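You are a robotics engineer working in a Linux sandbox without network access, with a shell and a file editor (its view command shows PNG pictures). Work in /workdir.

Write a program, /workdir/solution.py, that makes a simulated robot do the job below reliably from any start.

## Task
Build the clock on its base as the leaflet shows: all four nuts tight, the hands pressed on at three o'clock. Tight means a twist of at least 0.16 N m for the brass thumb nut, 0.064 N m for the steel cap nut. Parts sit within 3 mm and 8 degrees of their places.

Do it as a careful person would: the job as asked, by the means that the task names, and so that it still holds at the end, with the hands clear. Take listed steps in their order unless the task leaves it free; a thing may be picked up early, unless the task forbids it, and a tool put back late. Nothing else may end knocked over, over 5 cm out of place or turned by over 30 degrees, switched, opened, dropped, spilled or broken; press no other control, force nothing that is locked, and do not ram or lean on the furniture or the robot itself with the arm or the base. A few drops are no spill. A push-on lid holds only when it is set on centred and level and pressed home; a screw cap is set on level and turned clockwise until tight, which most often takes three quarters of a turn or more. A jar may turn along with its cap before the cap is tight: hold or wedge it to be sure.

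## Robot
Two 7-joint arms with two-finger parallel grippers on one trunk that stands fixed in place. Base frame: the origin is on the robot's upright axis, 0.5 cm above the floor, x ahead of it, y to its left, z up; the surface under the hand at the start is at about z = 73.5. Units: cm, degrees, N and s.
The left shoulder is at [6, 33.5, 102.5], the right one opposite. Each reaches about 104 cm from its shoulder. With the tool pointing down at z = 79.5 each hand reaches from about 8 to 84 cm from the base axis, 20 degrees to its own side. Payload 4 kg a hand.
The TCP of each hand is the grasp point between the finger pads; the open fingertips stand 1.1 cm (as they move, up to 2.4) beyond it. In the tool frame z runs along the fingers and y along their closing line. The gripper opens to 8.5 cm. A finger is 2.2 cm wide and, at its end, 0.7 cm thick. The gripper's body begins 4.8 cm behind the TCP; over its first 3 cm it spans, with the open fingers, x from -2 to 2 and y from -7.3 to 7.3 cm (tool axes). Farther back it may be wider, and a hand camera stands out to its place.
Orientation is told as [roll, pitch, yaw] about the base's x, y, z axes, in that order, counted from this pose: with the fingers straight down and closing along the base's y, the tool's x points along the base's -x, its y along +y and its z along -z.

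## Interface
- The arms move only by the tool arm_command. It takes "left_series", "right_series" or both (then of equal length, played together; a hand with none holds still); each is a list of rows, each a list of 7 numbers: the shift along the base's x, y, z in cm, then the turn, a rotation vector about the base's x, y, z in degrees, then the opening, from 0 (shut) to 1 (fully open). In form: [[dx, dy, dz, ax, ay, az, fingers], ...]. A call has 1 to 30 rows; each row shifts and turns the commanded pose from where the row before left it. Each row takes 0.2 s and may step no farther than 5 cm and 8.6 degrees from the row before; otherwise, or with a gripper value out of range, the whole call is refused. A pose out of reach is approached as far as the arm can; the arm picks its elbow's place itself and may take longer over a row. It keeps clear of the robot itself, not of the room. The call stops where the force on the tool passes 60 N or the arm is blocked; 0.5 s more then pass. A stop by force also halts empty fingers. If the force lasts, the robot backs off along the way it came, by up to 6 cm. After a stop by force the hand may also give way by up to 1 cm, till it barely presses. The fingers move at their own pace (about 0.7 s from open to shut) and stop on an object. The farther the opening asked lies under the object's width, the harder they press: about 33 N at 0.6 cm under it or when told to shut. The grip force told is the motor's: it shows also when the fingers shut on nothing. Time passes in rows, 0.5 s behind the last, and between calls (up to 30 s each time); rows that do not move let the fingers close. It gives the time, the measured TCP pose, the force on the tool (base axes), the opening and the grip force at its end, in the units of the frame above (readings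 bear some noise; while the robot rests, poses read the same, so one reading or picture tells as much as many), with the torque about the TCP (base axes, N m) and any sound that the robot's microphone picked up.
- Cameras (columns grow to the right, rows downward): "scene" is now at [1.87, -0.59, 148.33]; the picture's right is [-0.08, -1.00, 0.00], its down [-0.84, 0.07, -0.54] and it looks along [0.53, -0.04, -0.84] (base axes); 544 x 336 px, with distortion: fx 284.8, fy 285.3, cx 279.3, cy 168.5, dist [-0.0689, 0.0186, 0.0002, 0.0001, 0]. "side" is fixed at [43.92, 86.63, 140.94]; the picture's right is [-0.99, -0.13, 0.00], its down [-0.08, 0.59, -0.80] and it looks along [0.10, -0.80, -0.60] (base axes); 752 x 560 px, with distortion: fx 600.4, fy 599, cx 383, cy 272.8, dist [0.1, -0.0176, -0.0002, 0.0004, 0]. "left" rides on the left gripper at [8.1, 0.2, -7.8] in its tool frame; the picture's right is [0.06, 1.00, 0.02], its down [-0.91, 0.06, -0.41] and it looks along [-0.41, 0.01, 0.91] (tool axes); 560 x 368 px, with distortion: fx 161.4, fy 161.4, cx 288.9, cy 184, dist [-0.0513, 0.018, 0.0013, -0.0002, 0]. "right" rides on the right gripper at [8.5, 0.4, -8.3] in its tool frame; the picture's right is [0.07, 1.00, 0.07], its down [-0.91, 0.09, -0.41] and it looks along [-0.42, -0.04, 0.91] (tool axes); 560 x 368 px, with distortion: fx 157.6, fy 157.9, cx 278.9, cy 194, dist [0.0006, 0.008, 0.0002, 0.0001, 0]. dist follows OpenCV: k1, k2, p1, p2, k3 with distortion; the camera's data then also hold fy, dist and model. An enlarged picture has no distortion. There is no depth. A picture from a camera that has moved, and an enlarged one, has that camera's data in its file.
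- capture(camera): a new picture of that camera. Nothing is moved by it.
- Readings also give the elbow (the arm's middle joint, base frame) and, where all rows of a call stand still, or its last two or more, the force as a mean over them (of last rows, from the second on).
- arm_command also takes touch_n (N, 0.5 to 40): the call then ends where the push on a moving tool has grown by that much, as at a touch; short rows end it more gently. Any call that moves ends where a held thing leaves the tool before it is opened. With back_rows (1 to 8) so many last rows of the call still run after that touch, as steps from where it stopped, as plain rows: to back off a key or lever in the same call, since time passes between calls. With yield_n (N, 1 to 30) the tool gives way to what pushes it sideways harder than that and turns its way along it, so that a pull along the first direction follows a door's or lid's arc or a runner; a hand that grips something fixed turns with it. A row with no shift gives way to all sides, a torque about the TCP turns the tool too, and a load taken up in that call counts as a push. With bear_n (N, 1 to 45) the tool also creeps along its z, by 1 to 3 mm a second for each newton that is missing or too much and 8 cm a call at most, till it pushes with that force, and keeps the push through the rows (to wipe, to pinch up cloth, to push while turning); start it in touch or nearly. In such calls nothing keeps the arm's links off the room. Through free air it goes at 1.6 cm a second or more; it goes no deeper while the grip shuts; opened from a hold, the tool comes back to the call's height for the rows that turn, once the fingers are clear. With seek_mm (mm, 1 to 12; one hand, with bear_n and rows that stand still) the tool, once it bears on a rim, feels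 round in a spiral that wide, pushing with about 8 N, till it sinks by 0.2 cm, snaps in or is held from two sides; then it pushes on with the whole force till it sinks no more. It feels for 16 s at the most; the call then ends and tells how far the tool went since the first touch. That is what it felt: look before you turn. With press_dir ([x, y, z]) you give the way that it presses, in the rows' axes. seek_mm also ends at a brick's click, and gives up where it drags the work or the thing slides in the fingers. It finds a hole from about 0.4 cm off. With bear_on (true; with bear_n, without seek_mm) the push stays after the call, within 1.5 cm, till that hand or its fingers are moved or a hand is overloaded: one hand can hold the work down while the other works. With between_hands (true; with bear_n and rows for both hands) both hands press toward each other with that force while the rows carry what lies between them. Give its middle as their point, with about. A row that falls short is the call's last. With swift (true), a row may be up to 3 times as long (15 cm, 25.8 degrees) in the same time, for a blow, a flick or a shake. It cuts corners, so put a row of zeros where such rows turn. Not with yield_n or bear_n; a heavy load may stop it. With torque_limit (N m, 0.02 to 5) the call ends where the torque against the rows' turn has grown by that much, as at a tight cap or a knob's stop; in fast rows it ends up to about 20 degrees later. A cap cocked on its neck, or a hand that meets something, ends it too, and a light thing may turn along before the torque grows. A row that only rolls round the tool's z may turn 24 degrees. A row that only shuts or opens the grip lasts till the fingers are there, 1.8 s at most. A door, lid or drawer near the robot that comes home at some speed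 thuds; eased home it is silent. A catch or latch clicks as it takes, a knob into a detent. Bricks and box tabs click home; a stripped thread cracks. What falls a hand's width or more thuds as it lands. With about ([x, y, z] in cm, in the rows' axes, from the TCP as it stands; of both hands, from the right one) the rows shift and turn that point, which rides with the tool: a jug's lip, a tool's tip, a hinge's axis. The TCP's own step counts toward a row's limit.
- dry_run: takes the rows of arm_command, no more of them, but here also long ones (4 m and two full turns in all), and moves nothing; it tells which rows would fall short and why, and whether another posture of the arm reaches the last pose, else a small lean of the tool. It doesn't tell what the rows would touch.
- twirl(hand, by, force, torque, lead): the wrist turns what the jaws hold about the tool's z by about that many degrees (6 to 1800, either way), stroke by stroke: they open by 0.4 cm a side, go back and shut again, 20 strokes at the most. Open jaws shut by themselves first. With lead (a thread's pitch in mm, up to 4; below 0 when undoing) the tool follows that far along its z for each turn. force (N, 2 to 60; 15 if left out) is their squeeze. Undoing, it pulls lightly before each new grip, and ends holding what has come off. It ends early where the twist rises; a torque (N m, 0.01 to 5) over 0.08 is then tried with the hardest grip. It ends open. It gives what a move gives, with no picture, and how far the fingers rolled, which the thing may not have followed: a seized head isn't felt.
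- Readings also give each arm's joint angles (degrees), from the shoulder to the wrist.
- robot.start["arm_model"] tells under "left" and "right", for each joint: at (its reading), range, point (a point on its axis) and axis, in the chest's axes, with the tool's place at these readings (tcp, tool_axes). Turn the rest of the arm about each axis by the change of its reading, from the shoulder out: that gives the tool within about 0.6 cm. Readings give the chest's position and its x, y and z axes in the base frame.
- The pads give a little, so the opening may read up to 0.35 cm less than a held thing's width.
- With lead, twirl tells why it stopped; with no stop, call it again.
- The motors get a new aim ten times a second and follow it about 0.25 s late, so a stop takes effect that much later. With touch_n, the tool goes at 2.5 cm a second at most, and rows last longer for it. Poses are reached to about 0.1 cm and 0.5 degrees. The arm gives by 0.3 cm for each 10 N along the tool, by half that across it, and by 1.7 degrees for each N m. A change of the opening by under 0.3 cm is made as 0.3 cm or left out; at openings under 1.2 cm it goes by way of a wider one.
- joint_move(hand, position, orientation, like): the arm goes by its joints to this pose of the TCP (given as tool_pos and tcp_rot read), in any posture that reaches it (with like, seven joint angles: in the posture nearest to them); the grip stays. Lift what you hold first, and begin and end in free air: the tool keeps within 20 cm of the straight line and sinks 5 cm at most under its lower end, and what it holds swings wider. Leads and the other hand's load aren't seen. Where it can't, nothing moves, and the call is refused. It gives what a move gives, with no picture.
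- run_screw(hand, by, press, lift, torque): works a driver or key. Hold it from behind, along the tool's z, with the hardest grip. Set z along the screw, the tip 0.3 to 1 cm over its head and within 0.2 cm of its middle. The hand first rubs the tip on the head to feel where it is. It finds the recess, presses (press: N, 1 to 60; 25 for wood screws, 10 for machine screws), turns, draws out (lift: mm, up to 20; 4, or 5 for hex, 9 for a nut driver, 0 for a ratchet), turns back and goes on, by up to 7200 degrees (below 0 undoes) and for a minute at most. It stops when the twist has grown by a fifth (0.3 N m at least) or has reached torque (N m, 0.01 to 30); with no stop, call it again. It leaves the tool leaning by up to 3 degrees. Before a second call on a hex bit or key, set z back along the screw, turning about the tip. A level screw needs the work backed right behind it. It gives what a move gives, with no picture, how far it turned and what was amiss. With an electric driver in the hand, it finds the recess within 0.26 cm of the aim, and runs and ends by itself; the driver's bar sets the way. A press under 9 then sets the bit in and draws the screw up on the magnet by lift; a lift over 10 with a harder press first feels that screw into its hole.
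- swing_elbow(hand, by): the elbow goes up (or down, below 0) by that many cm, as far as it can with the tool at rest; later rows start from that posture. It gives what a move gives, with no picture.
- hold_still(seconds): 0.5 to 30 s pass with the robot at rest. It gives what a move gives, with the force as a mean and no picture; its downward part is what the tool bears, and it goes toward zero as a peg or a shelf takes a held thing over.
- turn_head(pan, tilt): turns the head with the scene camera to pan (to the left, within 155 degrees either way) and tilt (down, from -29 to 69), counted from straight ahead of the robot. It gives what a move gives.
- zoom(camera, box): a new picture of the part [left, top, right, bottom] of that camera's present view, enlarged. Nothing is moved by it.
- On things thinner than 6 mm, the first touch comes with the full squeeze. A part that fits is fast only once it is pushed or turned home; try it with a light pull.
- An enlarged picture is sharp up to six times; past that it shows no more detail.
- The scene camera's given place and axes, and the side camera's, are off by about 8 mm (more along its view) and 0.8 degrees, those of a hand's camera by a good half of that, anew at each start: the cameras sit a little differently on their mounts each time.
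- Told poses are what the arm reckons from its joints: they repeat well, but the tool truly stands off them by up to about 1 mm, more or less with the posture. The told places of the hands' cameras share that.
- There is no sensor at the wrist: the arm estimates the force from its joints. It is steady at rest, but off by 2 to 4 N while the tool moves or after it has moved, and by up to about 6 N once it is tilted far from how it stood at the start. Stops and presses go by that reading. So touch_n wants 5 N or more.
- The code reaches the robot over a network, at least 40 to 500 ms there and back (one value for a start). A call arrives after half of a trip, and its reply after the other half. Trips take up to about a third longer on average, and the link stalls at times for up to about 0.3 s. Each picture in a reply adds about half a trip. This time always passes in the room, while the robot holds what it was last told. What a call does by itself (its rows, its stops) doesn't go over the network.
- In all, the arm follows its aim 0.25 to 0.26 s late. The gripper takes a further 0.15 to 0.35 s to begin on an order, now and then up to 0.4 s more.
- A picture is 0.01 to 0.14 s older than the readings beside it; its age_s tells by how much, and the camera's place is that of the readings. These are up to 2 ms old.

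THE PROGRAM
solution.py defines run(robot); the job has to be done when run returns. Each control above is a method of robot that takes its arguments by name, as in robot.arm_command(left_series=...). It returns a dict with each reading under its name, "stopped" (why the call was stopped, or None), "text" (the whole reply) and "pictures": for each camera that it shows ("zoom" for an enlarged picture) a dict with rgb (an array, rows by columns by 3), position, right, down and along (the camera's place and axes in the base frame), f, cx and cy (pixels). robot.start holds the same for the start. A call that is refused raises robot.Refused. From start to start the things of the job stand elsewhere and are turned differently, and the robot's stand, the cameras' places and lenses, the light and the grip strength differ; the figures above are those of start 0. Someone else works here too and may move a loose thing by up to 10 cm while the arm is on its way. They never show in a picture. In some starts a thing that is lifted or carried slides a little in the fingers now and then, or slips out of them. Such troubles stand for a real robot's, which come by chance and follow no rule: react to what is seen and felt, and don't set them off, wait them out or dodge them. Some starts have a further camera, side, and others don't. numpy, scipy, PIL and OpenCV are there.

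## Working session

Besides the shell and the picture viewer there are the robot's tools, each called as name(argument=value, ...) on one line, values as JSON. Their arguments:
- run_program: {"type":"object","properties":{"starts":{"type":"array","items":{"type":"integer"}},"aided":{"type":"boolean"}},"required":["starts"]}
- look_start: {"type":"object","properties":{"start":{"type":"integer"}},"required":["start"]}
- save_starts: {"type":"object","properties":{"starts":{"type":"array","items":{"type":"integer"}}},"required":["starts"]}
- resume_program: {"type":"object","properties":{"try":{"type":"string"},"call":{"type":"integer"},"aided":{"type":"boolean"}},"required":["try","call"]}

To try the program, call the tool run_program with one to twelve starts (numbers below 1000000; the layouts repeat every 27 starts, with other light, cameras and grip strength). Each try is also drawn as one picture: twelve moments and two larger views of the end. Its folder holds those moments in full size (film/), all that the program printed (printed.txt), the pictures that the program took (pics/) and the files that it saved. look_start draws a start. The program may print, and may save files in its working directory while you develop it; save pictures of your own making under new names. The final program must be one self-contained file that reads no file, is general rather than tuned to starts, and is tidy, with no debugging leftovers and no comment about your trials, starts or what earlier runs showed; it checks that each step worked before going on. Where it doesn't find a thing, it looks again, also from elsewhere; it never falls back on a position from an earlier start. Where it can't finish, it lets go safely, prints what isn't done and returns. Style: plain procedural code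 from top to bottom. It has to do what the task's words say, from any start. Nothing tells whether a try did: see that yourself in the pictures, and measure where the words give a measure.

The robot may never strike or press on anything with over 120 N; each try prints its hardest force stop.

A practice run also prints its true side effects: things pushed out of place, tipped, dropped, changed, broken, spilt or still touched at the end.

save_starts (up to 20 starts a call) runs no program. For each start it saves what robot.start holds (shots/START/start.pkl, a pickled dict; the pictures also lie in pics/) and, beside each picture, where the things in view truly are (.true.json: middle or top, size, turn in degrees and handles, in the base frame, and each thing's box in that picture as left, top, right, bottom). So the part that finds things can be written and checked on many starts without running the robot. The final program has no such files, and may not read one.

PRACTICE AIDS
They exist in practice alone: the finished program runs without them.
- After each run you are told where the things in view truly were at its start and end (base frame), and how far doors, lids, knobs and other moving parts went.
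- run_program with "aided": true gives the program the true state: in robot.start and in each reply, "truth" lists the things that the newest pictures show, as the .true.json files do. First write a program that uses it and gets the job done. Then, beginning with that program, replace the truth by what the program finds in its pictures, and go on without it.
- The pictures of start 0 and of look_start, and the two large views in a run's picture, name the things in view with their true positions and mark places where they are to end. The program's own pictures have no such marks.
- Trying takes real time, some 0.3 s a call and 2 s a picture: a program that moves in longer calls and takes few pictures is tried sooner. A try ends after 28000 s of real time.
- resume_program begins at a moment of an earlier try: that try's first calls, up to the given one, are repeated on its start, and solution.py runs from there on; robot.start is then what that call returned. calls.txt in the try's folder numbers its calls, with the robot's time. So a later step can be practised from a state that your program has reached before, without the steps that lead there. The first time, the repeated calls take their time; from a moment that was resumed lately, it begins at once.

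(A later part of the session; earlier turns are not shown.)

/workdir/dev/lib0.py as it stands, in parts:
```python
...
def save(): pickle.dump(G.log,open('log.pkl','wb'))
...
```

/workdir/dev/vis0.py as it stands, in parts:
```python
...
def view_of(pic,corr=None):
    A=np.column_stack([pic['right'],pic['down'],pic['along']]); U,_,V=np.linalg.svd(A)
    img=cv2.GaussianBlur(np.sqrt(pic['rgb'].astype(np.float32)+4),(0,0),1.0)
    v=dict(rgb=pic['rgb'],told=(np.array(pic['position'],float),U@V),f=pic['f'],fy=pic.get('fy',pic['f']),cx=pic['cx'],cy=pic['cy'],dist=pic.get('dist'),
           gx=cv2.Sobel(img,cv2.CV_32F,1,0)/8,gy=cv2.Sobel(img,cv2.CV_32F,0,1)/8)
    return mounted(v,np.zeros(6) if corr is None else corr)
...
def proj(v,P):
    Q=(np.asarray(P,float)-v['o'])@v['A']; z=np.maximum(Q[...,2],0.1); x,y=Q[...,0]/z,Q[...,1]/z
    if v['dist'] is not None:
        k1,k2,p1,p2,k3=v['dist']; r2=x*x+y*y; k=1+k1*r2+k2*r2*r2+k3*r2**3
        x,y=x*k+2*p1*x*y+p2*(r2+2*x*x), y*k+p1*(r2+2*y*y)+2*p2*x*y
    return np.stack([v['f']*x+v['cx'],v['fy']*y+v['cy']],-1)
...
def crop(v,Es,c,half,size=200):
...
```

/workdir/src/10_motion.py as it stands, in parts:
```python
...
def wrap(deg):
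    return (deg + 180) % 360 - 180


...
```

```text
start 37: the program ran to its end; ended at 122 s after 99 calls; force stops 0; side effects: none; picture: runs/012_start37/film.png
truly, at the start (base frame, cm): clock base middle [70.6, -6.0, 81.2], turned -84.0 degrees; spring barrel middle [69.3, 46.3, 75.9], turned -135.0 degrees; centre wheel middle [87.9, 24.9, 76.9], turned -53.0 degrees; copper third wheel middle [76.0, 17.7, 77.2], turned 113.0 degrees; steel escape wheel middle [66.5, 38.9, 76.1], turned 144.0 degrees; black anchor middle [53.5, -40.3, 75.6], turned -33.0 degrees; brass bridge middle [48.8, -5.6, 76.3], turned -84.0 degrees; clock bell middle [62.0, 21.5, 75.9], turned 50.0 degrees; small hour wheel middle [54.8, 34.1, 75.7], turned 130.0 degrees; dial ring middle [67.9, -35.2, 75.6], turned -69.0 degrees; brass thumb nut middle [46.7, -20.5, 75.4], turned -171.0 degrees; brass thumb nut middle [54.5, -29.7, 75.4], turned -84.0 degrees; brass thumb nut middle [44.3, -34.6, 75.4], turned -82.0 degrees; short hour hand middle [44.2, -51.6, 75.3], turned -170.0 degrees; long minute hand middle [65.6, -48.4, 75.3], turned 68.0 degrees; steel cap nut middle [52.4, 10.2, 75.6], turned -159.0 degrees
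truly, at the end (base frame, cm): clock base middle [70.6, -6.0, 81.2], turned -84.0 degrees; spring barrel middle [69.3, 46.3, 75.9], turned -135.0 degrees; centre wheel middle [87.9, 24.9, 76.9], turned -53.0 degrees; copper third wheel middle [76.0, 17.7, 77.2], turned 113.0 degrees; steel escape wheel middle [66.5, 38.9, 76.1], turned 144.0 degrees; black anchor middle [53.5, -40.3, 75.6], turned -33.0 degrees; brass bridge middle [48.8, -5.6, 76.3], turned -84.0 degrees; clock bell middle [62.0, 21.5, 75.9], turned 50.0 degrees; small hour wheel middle [54.8, 34.1, 75.7], turned 130.0 degrees; dial ring middle [67.9, -35.2, 75.6], turned -69.0 degrees; brass thumb nut middle [46.7, -20.5, 75.4], turned -171.0 degrees; brass thumb nut middle [54.5, -29.7, 75.4], turned -84.0 degrees; brass thumb nut middle [44.3, -34.6, 75.4], turned -82.0 degrees; short hour hand middle [44.2, -51.6, 75.3], turned -170.0 degrees; long minute hand middle [65.6, -48.4, 75.3], turned 68.0 degrees; steel cap nut middle [52.4, 10.2, 75.6], turned -159.0 degrees
[-72.    17.97   0.    81.31   0.    80.72  22.  ] [-69.6, 18.2, 4.0, 81.0, -1.4, 80.7, 23.7] 6.8
[-72.    17.97   0.    81.31  -0.    80.72  22.  ] [-70.2, 18.4, 3.2, 80.6, -1.2, 81.2, 23.3] 16.6
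left -100 5 [-11.3   -1.86  21.  ] [-0.05 -0.08  0.02] [  40.   62.    0.   21.    5.   99. -108.] [35.7, 61.9, -22.7, 22.2, 24.6, 99.1, -112.2] 40.2
left -45 25 [-4.02 -0.98 21.  ] [-0.03  0.09  0.05] [ 42.  53.   0.  45.  22.  69. -61.] [34.2, 54.0, -22.6, 45.1, 41.5, 73.3, -68.6] 47.2
left 0 45 [-0.18  0.11 19.  ] [-0.01 -0.05  0.07] [31. 42.  0. 84.  0. 10. -0.] [16.4, 44.4, -25.9, 83.5, 63.4, 17.3, -52.2] 54.0
left 45 25 [-0.98  4.02 21.  ] [ 0.01  0.01 -0.1 ] [ 20.  53.   0.  45. -22.  69.  61.] [2.0, 67.2, -75.9, 43.6, 50.9, 76.1, 32.3] 60.7
left 100 5 [-3.54 10.88 21.  ] [-0.01  0.07  0.08] [ 23.  62.   0.  21.  -5.  99. 108.] [14.4, 67.8, -68.6, 20.5, 57.4, 104.1, 96.4] 67.6
right -100 5 [-6.3   5.43 21.  ] [-0.03 -0.03  0.01] [  32.   60.    0.   24.    5.   97. -108.] [28.2, 60.4, -16.2, 24.6, 19.1, 97.9, -111.3] 84.0
right -45 25 [-3.84  1.56 21.  ] [-0.04  0.03  0.06] [ 35.  44.   0.  63.  24.  61. -66.] [25.6, 45.2, -19.2, 62.4, 38.9, 65.8, -74.0] 90.9
right 0 45 [ 0.73  0.31 19.  ] [ 0.    0.03 -0.02] [23. 37.  0. 94.  0.  4. -0.] [10.7, 38.3, -18.5, 93.3, 66.6, 10.4, -59.8] 97.7
right 45 25 [-1.56 -3.84 21.  ] [-0.04 -0.04  0.05] [ 11.  44.   0.  63. -24.  61.  66.] [-15.5, 62.8, -77.0, 61.9, 49.9, 69.3, 25.7] 104.9
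right 100 5 [-0.49 -8.3  21.  ] [ 0.07  0.04 -0.07] [ 14.  60.   0.  24.  -5.  97. 108.] [4.9, 67.7, -69.9, 22.9, 57.9, 103.6, 94.6] 111.9
calls 99 real 99 cpu 1

start 38: the program ran to its end; ended at 86 s after 97 calls; force stops 0; side effects: none; picture: runs/012_start38/film.png
truly, at the start (base frame, cm): clock base middle [65.7, -9.9, 80.3], turned -103.0 degrees; spring barrel middle [75.0, 37.8, 75.1], turned 164.0 degrees; centre wheel middle [56.5, 31.7, 76.1], turned 134.0 degrees; copper third wheel middle [65.9, 16.9, 76.4], turned 133.0 degrees; steel escape wheel middle [49.4, 18.2, 75.3], turned -82.0 degrees; black anchor middle [92.0, 20.0, 74.8], turned 117.0 degrees; brass bridge middle [51.5, -6.8, 75.5], turned 65.0 degrees; clock bell middle [54.9, 16.1, 75.1], turned -74.0 degrees; small hour wheel middle [44.0, -8.1, 74.9], turned -128.0 degrees; dial ring middle [62.9, -33.8, 74.8], turned 7.0 degrees; brass thumb nut middle [51.1, -32.8, 74.6], turned 149.0 degrees; brass thumb nut middle [46.8, -29.9, 74.6], turned 49.0 degrees; brass thumb nut middle [41.5, -40.0, 74.6], turned 75.0 degrees; short hour hand middle [60.4, -48.8, 74.5], turned -101.0 degrees; long minute hand middle [51.8, -45.5, 74.5], turned -90.0 degrees; steel cap nut middle [51.8, -27.2, 74.8], turned -178.0 degrees
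truly, at the end (base frame, cm): clock base middle [65.7, -9.9, 80.3], turned -103.0 degrees; spring barrel middle [75.0, 37.8, 75.1], turned 164.0 degrees; centre wheel middle [56.5, 31.7, 76.1], turned 134.0 degrees; copper third wheel middle [65.9, 16.9, 76.4], turned 133.0 degrees; steel escape wheel middle [49.4, 18.2, 75.3], turned -82.0 degrees; black anchor middle [92.0, 20.0, 74.8], turned 117.0 degrees; brass bridge middle [51.5, -6.8, 75.5], turned 65.0 degrees; clock bell middle [54.9, 16.1, 75.1], turned -74.0 degrees; small hour wheel middle [44.0, -8.1, 74.9], turned -128.0 degrees; dial ring middle [62.9, -33.8, 74.8], turned 7.0 degrees; brass thumb nut middle [51.1, -32.8, 74.6], turned 149.0 degrees; brass thumb nut middle [46.8, -29.9, 74.6], turned 49.0 degrees; brass thumb nut middle [41.5, -40.0, 74.6], turned 75.0 degrees; short hour hand middle [60.4, -48.8, 74.5], turned -101.0 degrees; long minute hand middle [51.8, -45.5, 74.5], turned -90.0 degrees; steel cap nut middle [51.8, -27.2, 74.8], turned -178.0 degrees
[-72.    17.97   0.    81.31   0.    80.72  22.  ] [-69.8, 18.3, 3.5, 80.8, -1.1, 80.9, 23.1] 6.9
[-72.    17.97   0.    81.31  -0.    80.72  22.  ] [-71.2, 18.3, 1.7, 80.8, -0.6, 80.9, 22.8] 13.6
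left -100 5 [-9.79 -2.12 21.  ] [-0.16  0.03  0.09] [  44.   62.    0.   22.    5.   98. -108.] [39.8, 62.3, -25.7, 23.4, 27.4, 98.5, -113.0] 28.0
left -45 25 [-4.09 -0.66 21.  ] [0.07 0.09 0.08] [ 47.  50.   0.  53.  23.  65. -64.] [36.3, 52.0, -27.4, 52.5, 46.0, 71.2, -73.7] 32.6
left 0 45 [-0.17  0.12 19.  ] [-0.08 -0.06 -0.08] [36. 40.  0. 89.  0.  6. -0.] [19.0, 43.5, -28.0, 88.1, 73.3, 16.6, -61.7] 36.9
left 45 25 [-0.66  4.09 21.  ] [0.03 0.05 0.03] [ 25.  50.   0.  53. -23.  65.  64.] [2.4, 67.4, -79.4, 51.7, 53.9, 73.8, 28.7] 41.6
left 100 5 [-1.04  9.96 21.  ] [0.05 0.03 0.02] [ 27.  62.   0.  22.  -5.  98. 108.] [17.9, 68.7, -72.1, 22.7, 60.3, 103.1, 94.8] 46.2
right -100 5 [-1.5   7.42 21.  ] [ 0.05 -0.   -0.05] [  30.   57.    0.   32.    5.   92. -109.] [25.8, 57.8, -15.8, 32.0, 17.8, 93.4, -112.5] 59.9
right -45 25 [-3.8   1.66 21.  ] [ 0.01 -0.04  0.04] [ 35.  36.   0.  79.  26.  54. -72.] [22.5, 37.7, -20.2, 78.7, 40.4, 58.9, -80.4] 64.4
right 0 45 [ 6.32  2.48 19.  ] [-0.02 -0.05  0.  ] [21. 37.  0. 94. -0.  3.  0.] [11.9, 38.4, -14.2, 94.4, 73.1, 7.9, -68.0] 68.9
right 45 25 [-1.66 -3.8  21.  ] [-0.01  0.01  0.1 ] [  8.  36.   0.  79. -26.  54.  72.] [-25.4, 60.2, -79.8, 77.4, 50.4, 63.9, 19.8] 73.0
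right 100 5 [ 3.95 -6.46 21.  ] [ 0.    0.04 -0.08] [ 13.  57.   0.  32.  -5.  92. 109.] [-0.4, 67.8, -75.0, 30.9, 60.7, 101.8, 90.5] 77.5
calls 97 real 82 cpu 1

start 39: the program ran to its end; ended at 64 s after 99 calls; force stops 0; side effects: none; picture: runs/012_start39/film.png
truly, at the start (base frame, cm): clock base middle [67.0, 9.3, 80.7], turned -79.0 degrees; spring barrel middle [46.9, 36.5, 75.5], turned -1.0 degrees; centre wheel middle [57.6, 32.7, 76.5], turned -133.0 degrees; copper third wheel middle [72.4, 31.9, 75.8], turned -111.0 degrees; steel escape wheel middle [62.9, 43.8, 76.7], turned -133.0 degrees; black anchor middle [44.3, 46.6, 75.2], turned -118.0 degrees; brass bridge middle [52.0, 11.7, 75.9], turned 109.0 degrees; clock bell middle [48.3, 1.2, 75.5], turned -167.0 degrees; small hour wheel middle [52.9, 45.5, 75.3], turned -178.0 degrees; dial ring middle [72.9, -13.8, 75.2], turned -58.0 degrees; brass thumb nut middle [82.8, 45.6, 75.0], turned -81.0 degrees; brass thumb nut middle [58.2, -13.3, 75.0], turned -68.0 degrees; brass thumb nut middle [55.9, -23.3, 75.0], turned -7.0 degrees; short hour hand middle [65.7, -31.3, 74.9], turned -124.0 degrees; long minute hand middle [86.6, -31.3, 74.9], turned 115.0 degrees; steel cap nut middle [55.0, -15.0, 75.2], turned -56.0 degrees
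truly, at the end (base frame, cm): clock base middle [67.0, 9.3, 80.7], turned -79.0 degrees; spring barrel middle [46.9, 36.5, 75.5], turned -1.0 degrees; centre wheel middle [57.6, 32.7, 76.5], turned -133.0 degrees; copper third wheel middle [72.4, 31.9, 75.8], turned -111.0 degrees; steel escape wheel middle [62.9, 43.8, 76.7], turned -133.0 degrees; black anchor middle [44.3, 46.6, 75.2], turned -118.0 degrees; brass bridge middle [52.0, 11.7, 75.9], turned 109.0 degrees; clock bell middle [48.3, 1.2, 75.5], turned -167.0 degrees; small hour wheel middle [52.9, 45.5, 75.3], turned -178.0 degrees; dial ring middle [72.9, -13.8, 75.2], turned -58.0 degrees; brass thumb nut middle [82.8, 45.6, 75.0], turned -81.0 degrees; brass thumb nut middle [58.2, -13.3, 75.0], turned -68.0 degrees; brass thumb nut middle [55.9, -23.3, 75.0], turned -7.0 degrees; short hour hand middle [65.7, -31.3, 74.9], turned -124.0 degrees; steel cap nut middle [55.0, -15.0, 75.2], turned -56.0 degrees
[-72.    17.97   0.    81.31   0.    80.72  22.  ] [-70.1, 18.3, 3.5, 80.8, -1.4, 81.0, 23.6] 6.6
[-72.    17.97   0.    81.31  -0.    80.72  22.  ] [-69.6, 18.2, 3.8, 80.8, -1.0, 80.9, 23.3] 13.4
left -100 5 [-1.51 -7.42 21.  ] [ 0.07 -0.    0.04] [  30.   61.    0.   22.    5.   98. -108.] [27.0, 62.1, -15.2, 21.4, 17.9, 99.2, -110.5] 21.5
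left -45 25 [-3.8  -1.65 21.  ] [ 0.05 -0.02 -0.03] [ 34.  38.   0.  75.  26.  56. -70.] [24.1, 39.2, -18.4, 74.9, 39.3, 60.3, -78.8] 24.5
left 0 45 [ 4.46 -1.75 19.  ] [-0.07  0.05 -0.07] [21. 36.  0. 95. -0.  3.  0.] [10.7, 37.7, -15.8, 95.0, 68.9, 8.3, -63.1] 27.4
left 45 25 [-1.65  3.8  21.  ] [ 0.01 -0.05  0.05] [  9.  38.   0.  75. -26.  56.  70.] [-23.2, 59.7, -77.4, 73.7, 48.3, 64.3, 22.2] 30.6
left 100 5 [ 3.95  6.46 21.  ] [ 0.03  0.08 -0.05] [ 13.  61.   0.  22.  -5.  98. 108.] [3.8, 68.5, -71.5, 21.8, 59.7, 103.8, 95.4] 33.6
right -100 5 [-10.57   1.71  21.  ] [-0.08 -0.    0.04] [  43.   61.    0.   23.    5.   97. -108.] [38.3, 61.4, -26.6, 25.0, 27.9, 97.8, -114.1] 45.4
right -45 25 [-4.08  0.72 21.  ] [ 0.02  0.03 -0.11] [ 46.  51.   0.  50.  22.  67. -63.] [35.7, 52.7, -27.3, 50.5, 45.9, 71.7, -72.4] 48.4
right 0 45 [-0.17 -0.12 19.  ] [ 0.    0.03 -0.04] [35. 41.  0. 87.  0.  8. -0.] [18.3, 44.0, -28.3, 86.4, 71.3, 17.7, -59.6] 51.2
right 45 25 [-0.72 -4.08 21.  ] [-0.05  0.05  0.01] [ 24.  51.   0.  50. -22.  67.  63.] [3.2, 67.5, -78.9, 48.5, 53.7, 75.3, 30.0] 54.3
right 100 5 [ -2.03 -10.51  21.  ] [-0.03 -0.01  0.07] [ 26.  61.   0.  23.  -5.  97. 108.] [16.8, 68.2, -71.8, 23.2, 59.8, 103.5, 94.3] 57.3
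calls 99 real 70 cpu 1
```

```bash
cd /workdir; ls runs; tail -qn1 runs/*_start3?/printed.txt
```

```text
001_start0
003_start1
004_start0
005_start0
006_start27
007_start27
008_start27
009_start0
010_start0
011_start0
012_start28
012_start29
012_start30
012_start31
012_start32
012_start33
012_start34
012_start35
012_start36
012_start37
012_start38
012_start39
calls 98 real 69 cpu 1
calls 96 real 89 cpu 1
calls 98 real 79 cpu 1
calls 95 real 76 cpu 1
calls 98 real 78 cpu 1
calls 97 real 84 cpu 1
calls 96 real 95 cpu 1
calls 99 real 99 cpu 1
calls 97 real 82 cpu 1
calls 99 real 70 cpu 1
```

```bash
cd /workdir
cat > dev/lg.py <<'E'
import pickle,sys,glob,os,numpy as np
from PIL import Image, ImageDraw
def load(n): return pickle.load(open(glob.glob(f'/workdir/runs/{int(n):03d}_*/log.pkl')[0],'rb'))
def folder(run):
    a,_,b=str(run).partition('_'); return sorted(glob.glob(f'/workdir/runs/{int(a):03d}_start{b or "*"}'))[0]
class Pic(dict):
    def __missing__(s,k):
        if k=='rgb': return np.array(Image.open(s['file']).convert('RGB'))
        raise KeyError(k)
def calls(run):
    d=folder(run); L=pickle.load(open(d+'/log.pkl','rb')); files=sorted(glob.glob(d+'/pics/*.png'),key=lambda f:int(os.path.basename(f).split('_')[0]))
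    off=int(os.path.basename(files[0]).split('_')[0]) if files else 0
    for i,(n,k,r) in enumerate(L):
        if isinstance(r,dict):
            for c in r['pictures']: r['pictures'][c]=Pic(r['pictures'][c],file=f'{d}/pics/{i+off:03d}_{c}.png')
    return L
def sheet(ims,out='/tmp/a.png',cols=3,scale=1,labels=None):
    ims=[Image.fromarray(i) for i in ims]
    if scale!=1: ims=[i.resize((int(i.width*scale),int(i.height*scale)),Image.LANCZOS) for i in ims]
    w=max(i.width for i in ims);h=max(i.height for i in ims)
    M=Image.new('RGB',(w*min(cols,len(ims)),h*((len(ims)+cols-1)//cols)))
    for k,i in enumerate(ims):
        i=i.convert('RGB')
        if labels: ImageDraw.Draw(i).text((3,3),str(labels[k]),fill=(255,255,0))
        M.paste(i,((k%cols)*w,(k//cols)*h))
    M.save(out)
def pic(c): return next(iter(c[2]['pictures'].values()))
if __name__=='__main__':
    L=calls(sys.argv[1]); idx=[]
    for a in sys.argv[2].split(','):
        lo,_,hi=a.partition('-'); idx+=[i for i in range(int(lo),min(len(L),int(hi or lo)+1)) if isinstance(L[i][2],dict) and L[i][2]['pictures']]
    sheet([pic(L[i])['rgb'] for i in idx],'/tmp/a.png',int(sys.argv[3]) if len(sys.argv)>3 else 3,float(sys.argv[4]) if len(sys.argv)>4 else 1,idx)
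E
python3 - <<'E'
import sys; sys.path.insert(0,'dev')
from lg import *
sheet([pic(calls(f'12_{s}')[3])['rgb'] for s in range(28,40)],cols=3)
L=calls('12_33'); sheet([pic(L[i])['rgb'] for i in (4,5,6,7,8,9,10,11)],'/tmp/b.png',cols=4,scale=.9)
E
```

```text
Traceback (most recent call last):
  File "<stdin>", line 3, in <module>
  File "/workdir/dev/lg.py", line 8, in __missing__
    if k=='rgb': return np.array(Image.open(s['file']).convert('RGB'))
                                 ~~~~~~~~~~^^^^^^^^^^^
FileNotFoundError: [Errno 2] No such file or directory: '/workdir/runs/012_start28/pics/003_scene.png'
```

View /tmp/a.png

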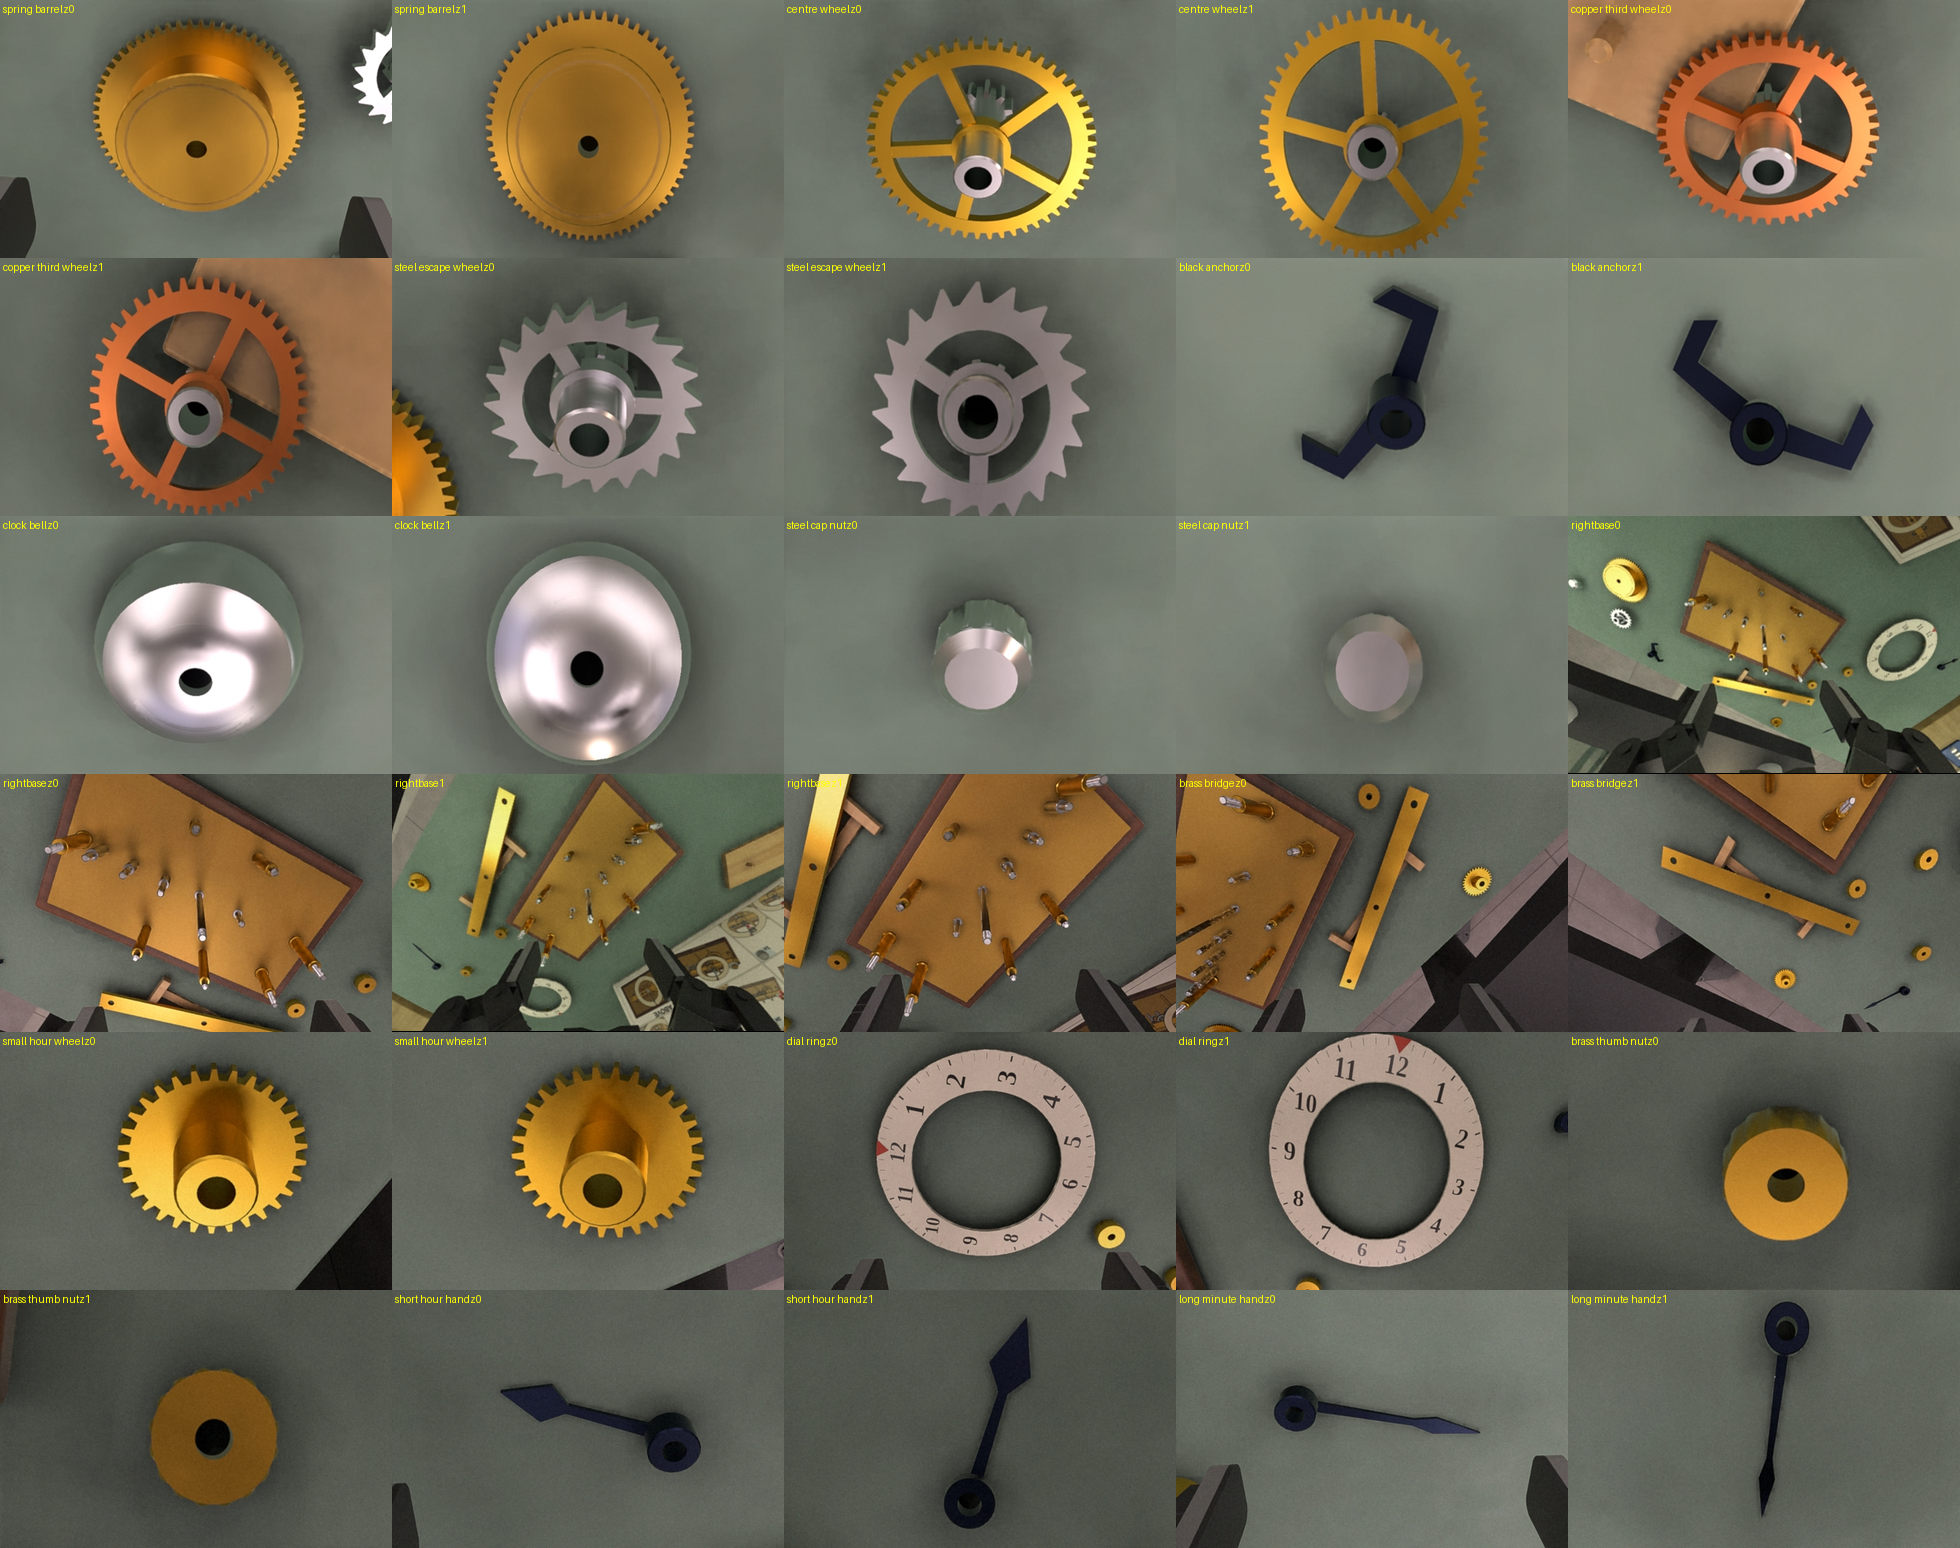

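View /tmp/b.png

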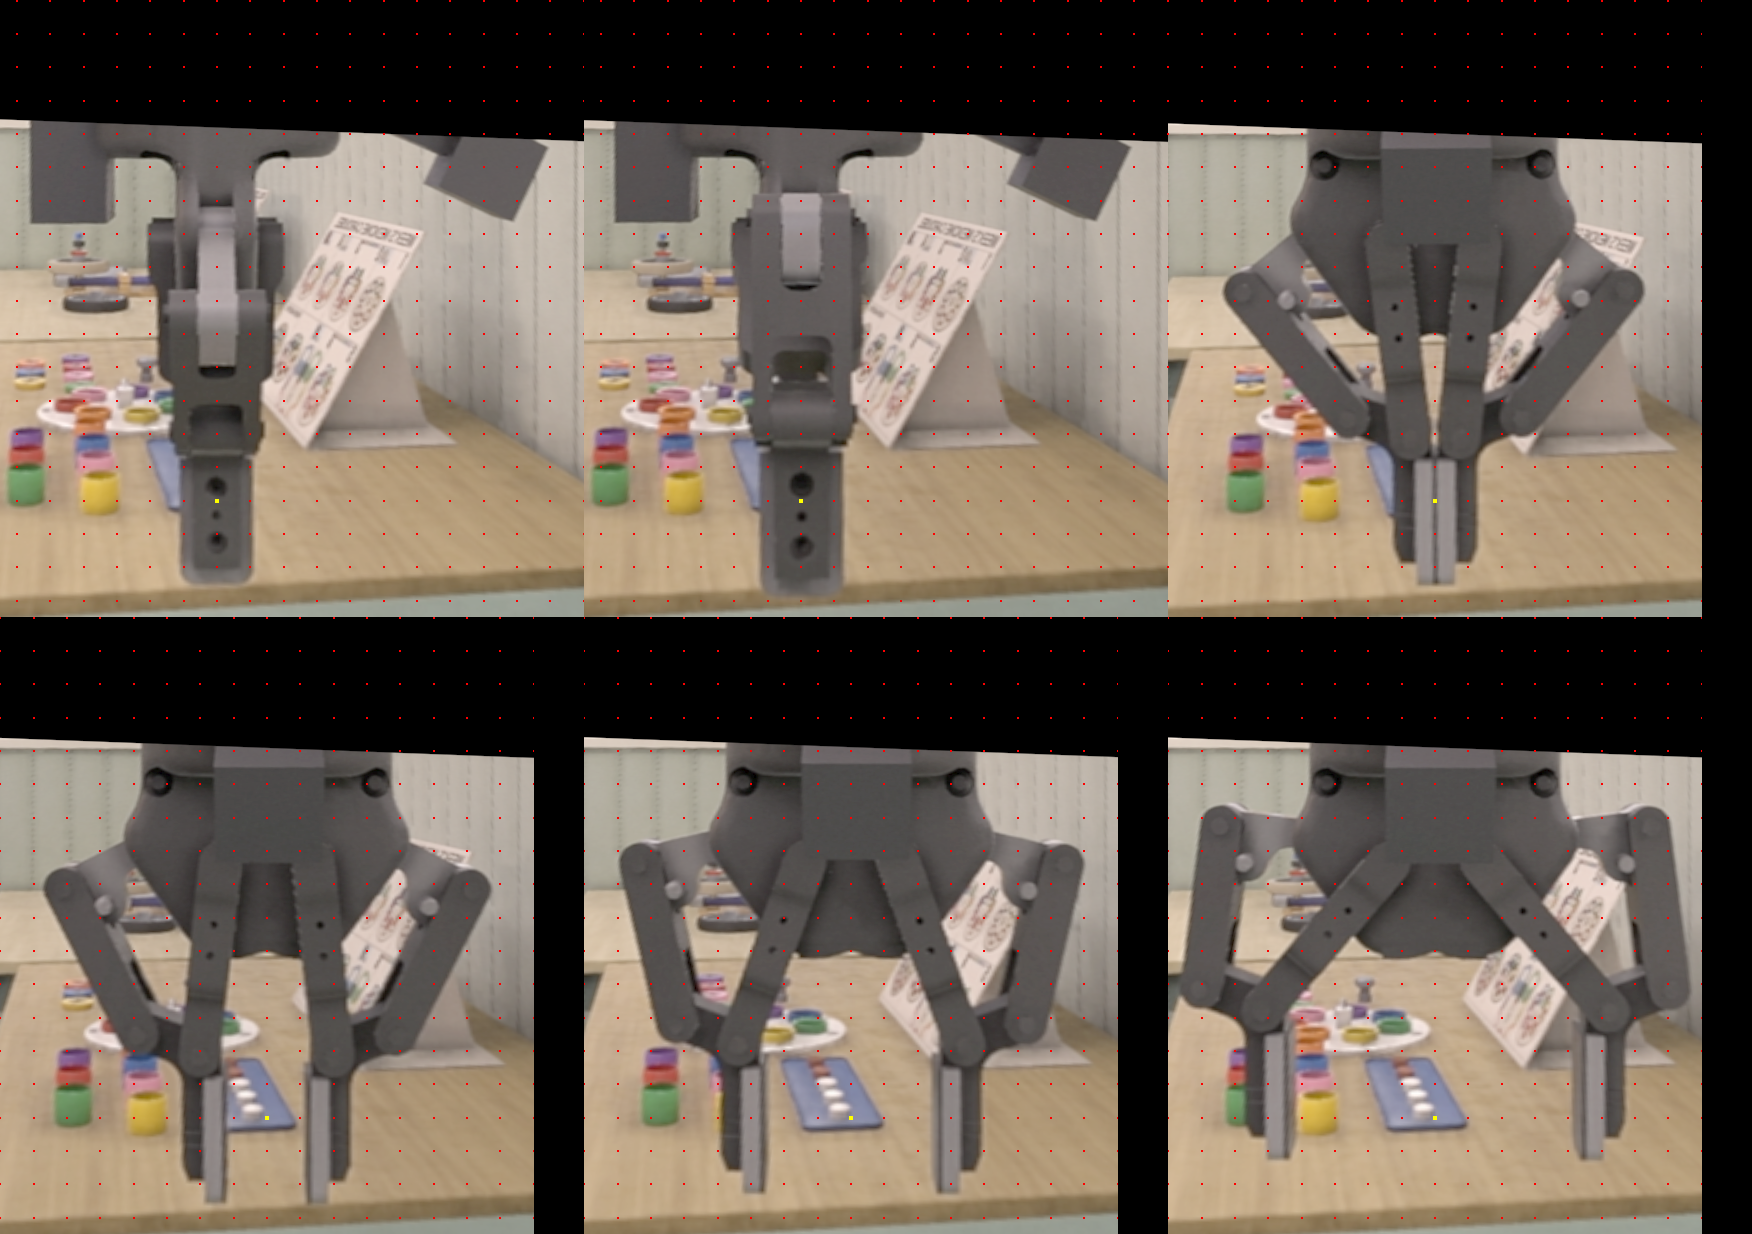

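```bash
cd /workdir && python3 - <<'E'
s=open('dev/lg.py').read()
a=s.index("    off=int("); b=s.index("    return L\ndef sheet")
s=s[:a]+"""    need=[(i,c) for i,(n,k,r) in enumerate(L) if i and isinstance(r,dict) for c in r['pictures']]
    for (i,c),f in zip(need[::-1],files[::-1]):
        assert f.endswith(c+'.png'),(i,c,f)
        L[i][2]['pictures'][c]=Pic(L[i][2]['pictures'][c],file=f)
    for c in L[0][2]['pictures']: L[0][2]['pictures'][c]=Pic(L[0][2]['pictures'][c],file=f'{d}/pics/000_{c}.png')
"""+s[b:]
open('dev/lg.py','w').write(s)
E
python3 - <<'E'
import sys; sys.path.insert(0,'dev')
from lg import *
sheet([pic(calls(f'12_{s}')[3])['rgb'] for s in range(28,40)],cols=3)
L=calls('12_33'); sheet([pic(L[i])['rgb'] for i in (4,5,6,7,8,9,10,11)],'/tmp/b.png',cols=4,scale=.9); print('ok')
E
```

```text
ok
```

View /tmp/a.png

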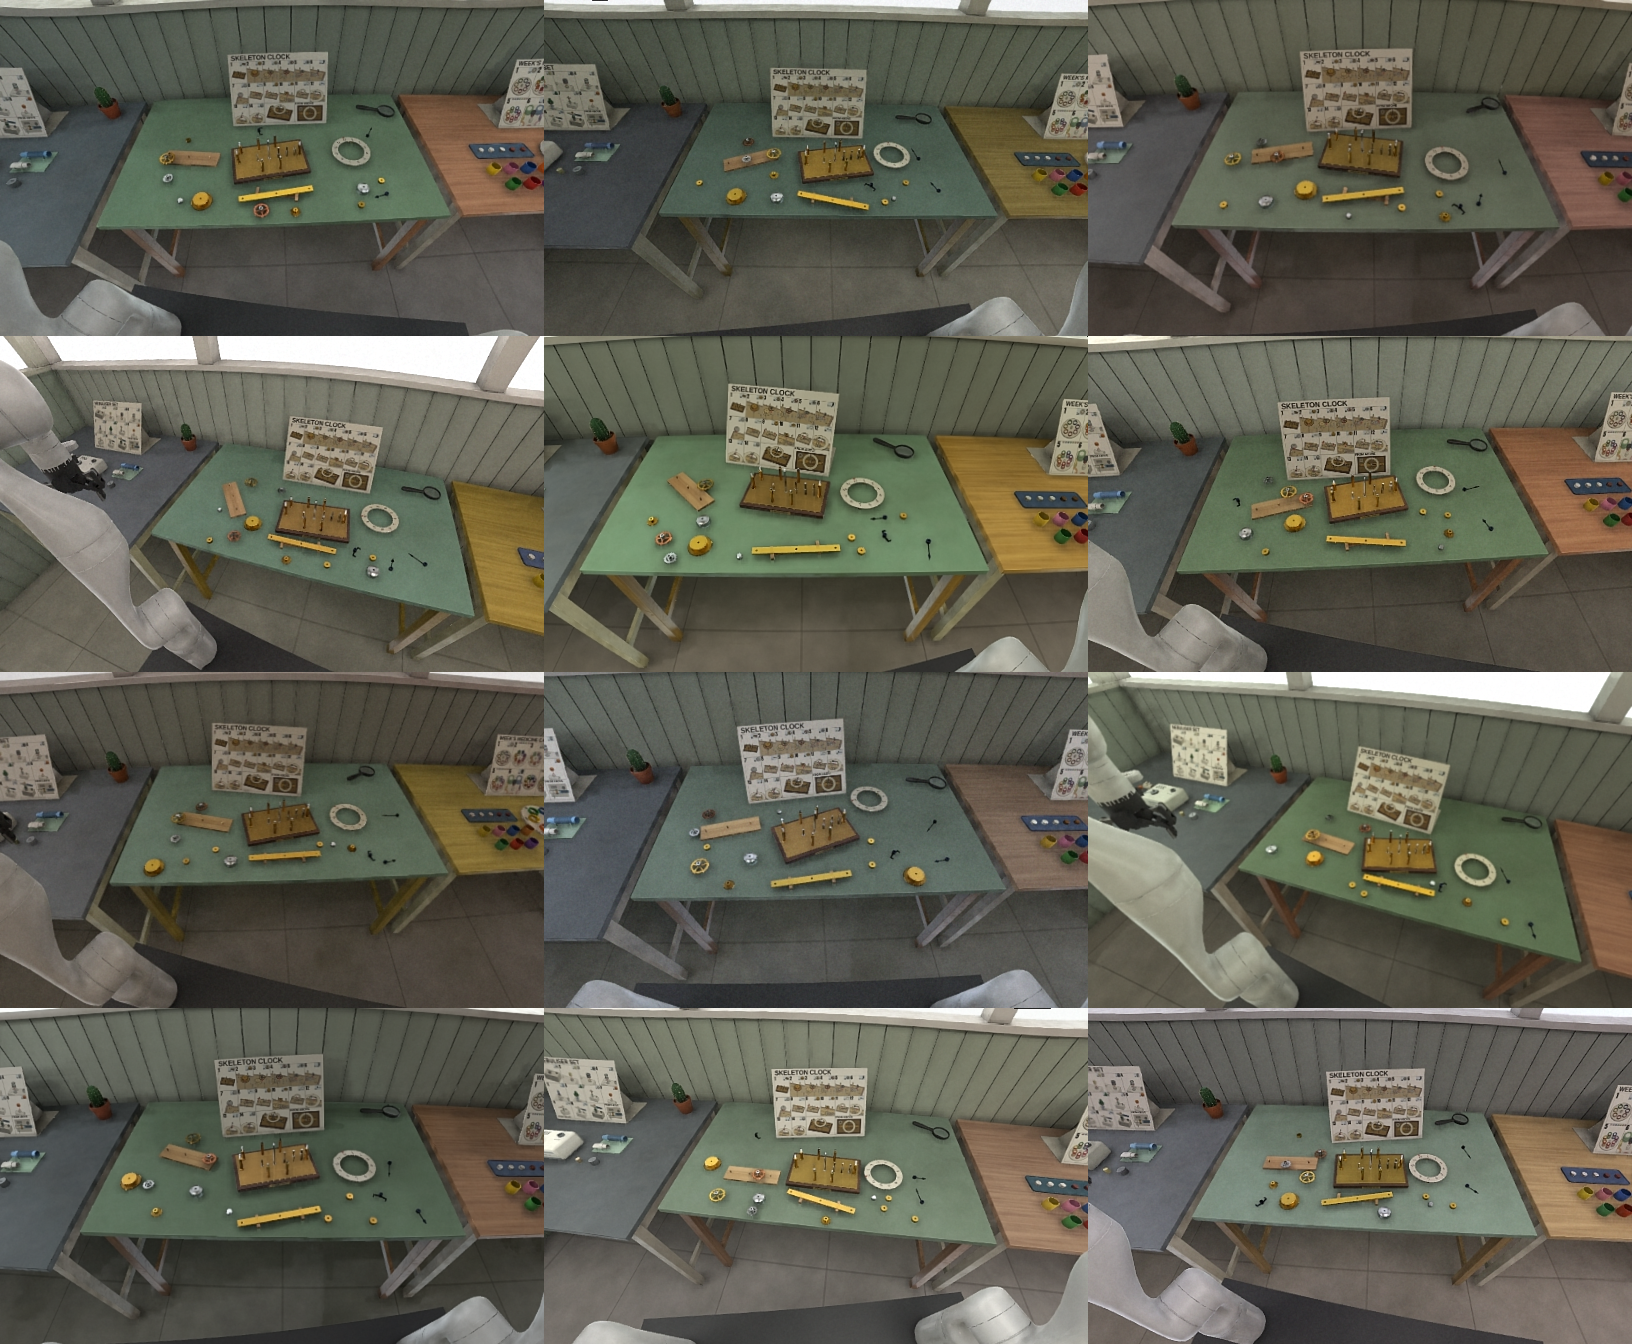

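View /tmp/b.png

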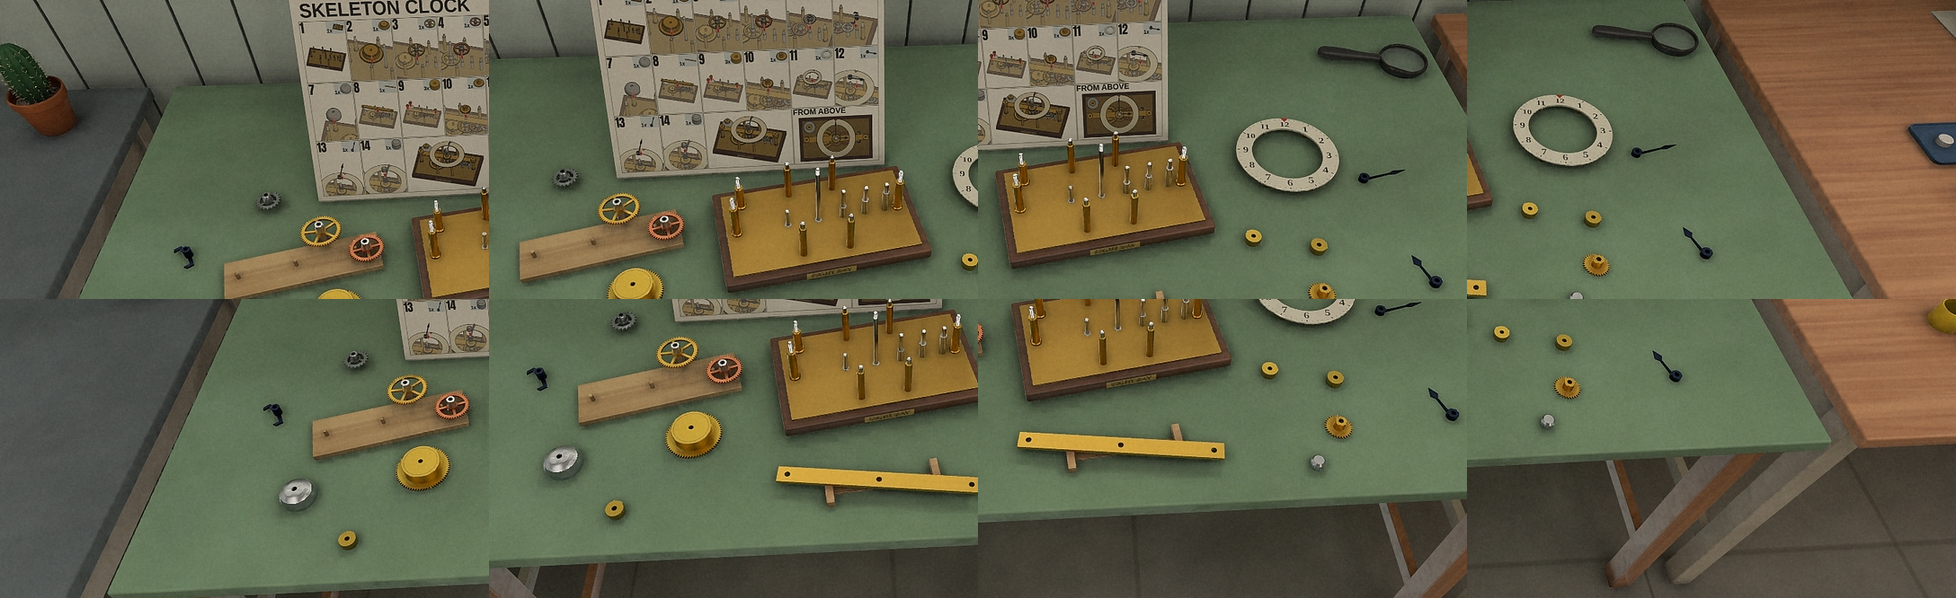

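```bash
cd /workdir && python3 - <<'E'
import sys; sys.path.insert(0,'dev')
from lg import *; from vis0 import *
ims=[]
names=['spring barrel','centre wheel','copper third wheel','steel escape wheel','black anchor','clock bell','small hour wheel','brass thumb nut','short hour hand','long minute hand','steel cap nut']
for s in range(28,40):
    L=calls(f'12_{s}'); T=L[3][2]['truth']
    Z=[c for c in L if c[0]=='zoom' and c[1]['camera']=='scene'][8:]
    for n in names:
        k=[i for i,t in enumerate(T) if t['name']==n]
        if not k: ims.append(np.zeros((140,140,3),np.uint8)); continue
        v=view_of(pic(Z[k[0]])); P=np.array(T[k[0]]['centre'])
        ims.append(crop(v,[],proj(v,P),5*v['f']/np.linalg.norm(P-v['o']),140))
sheet(ims,cols=11); print('ok')
E
```

```text
ok
```

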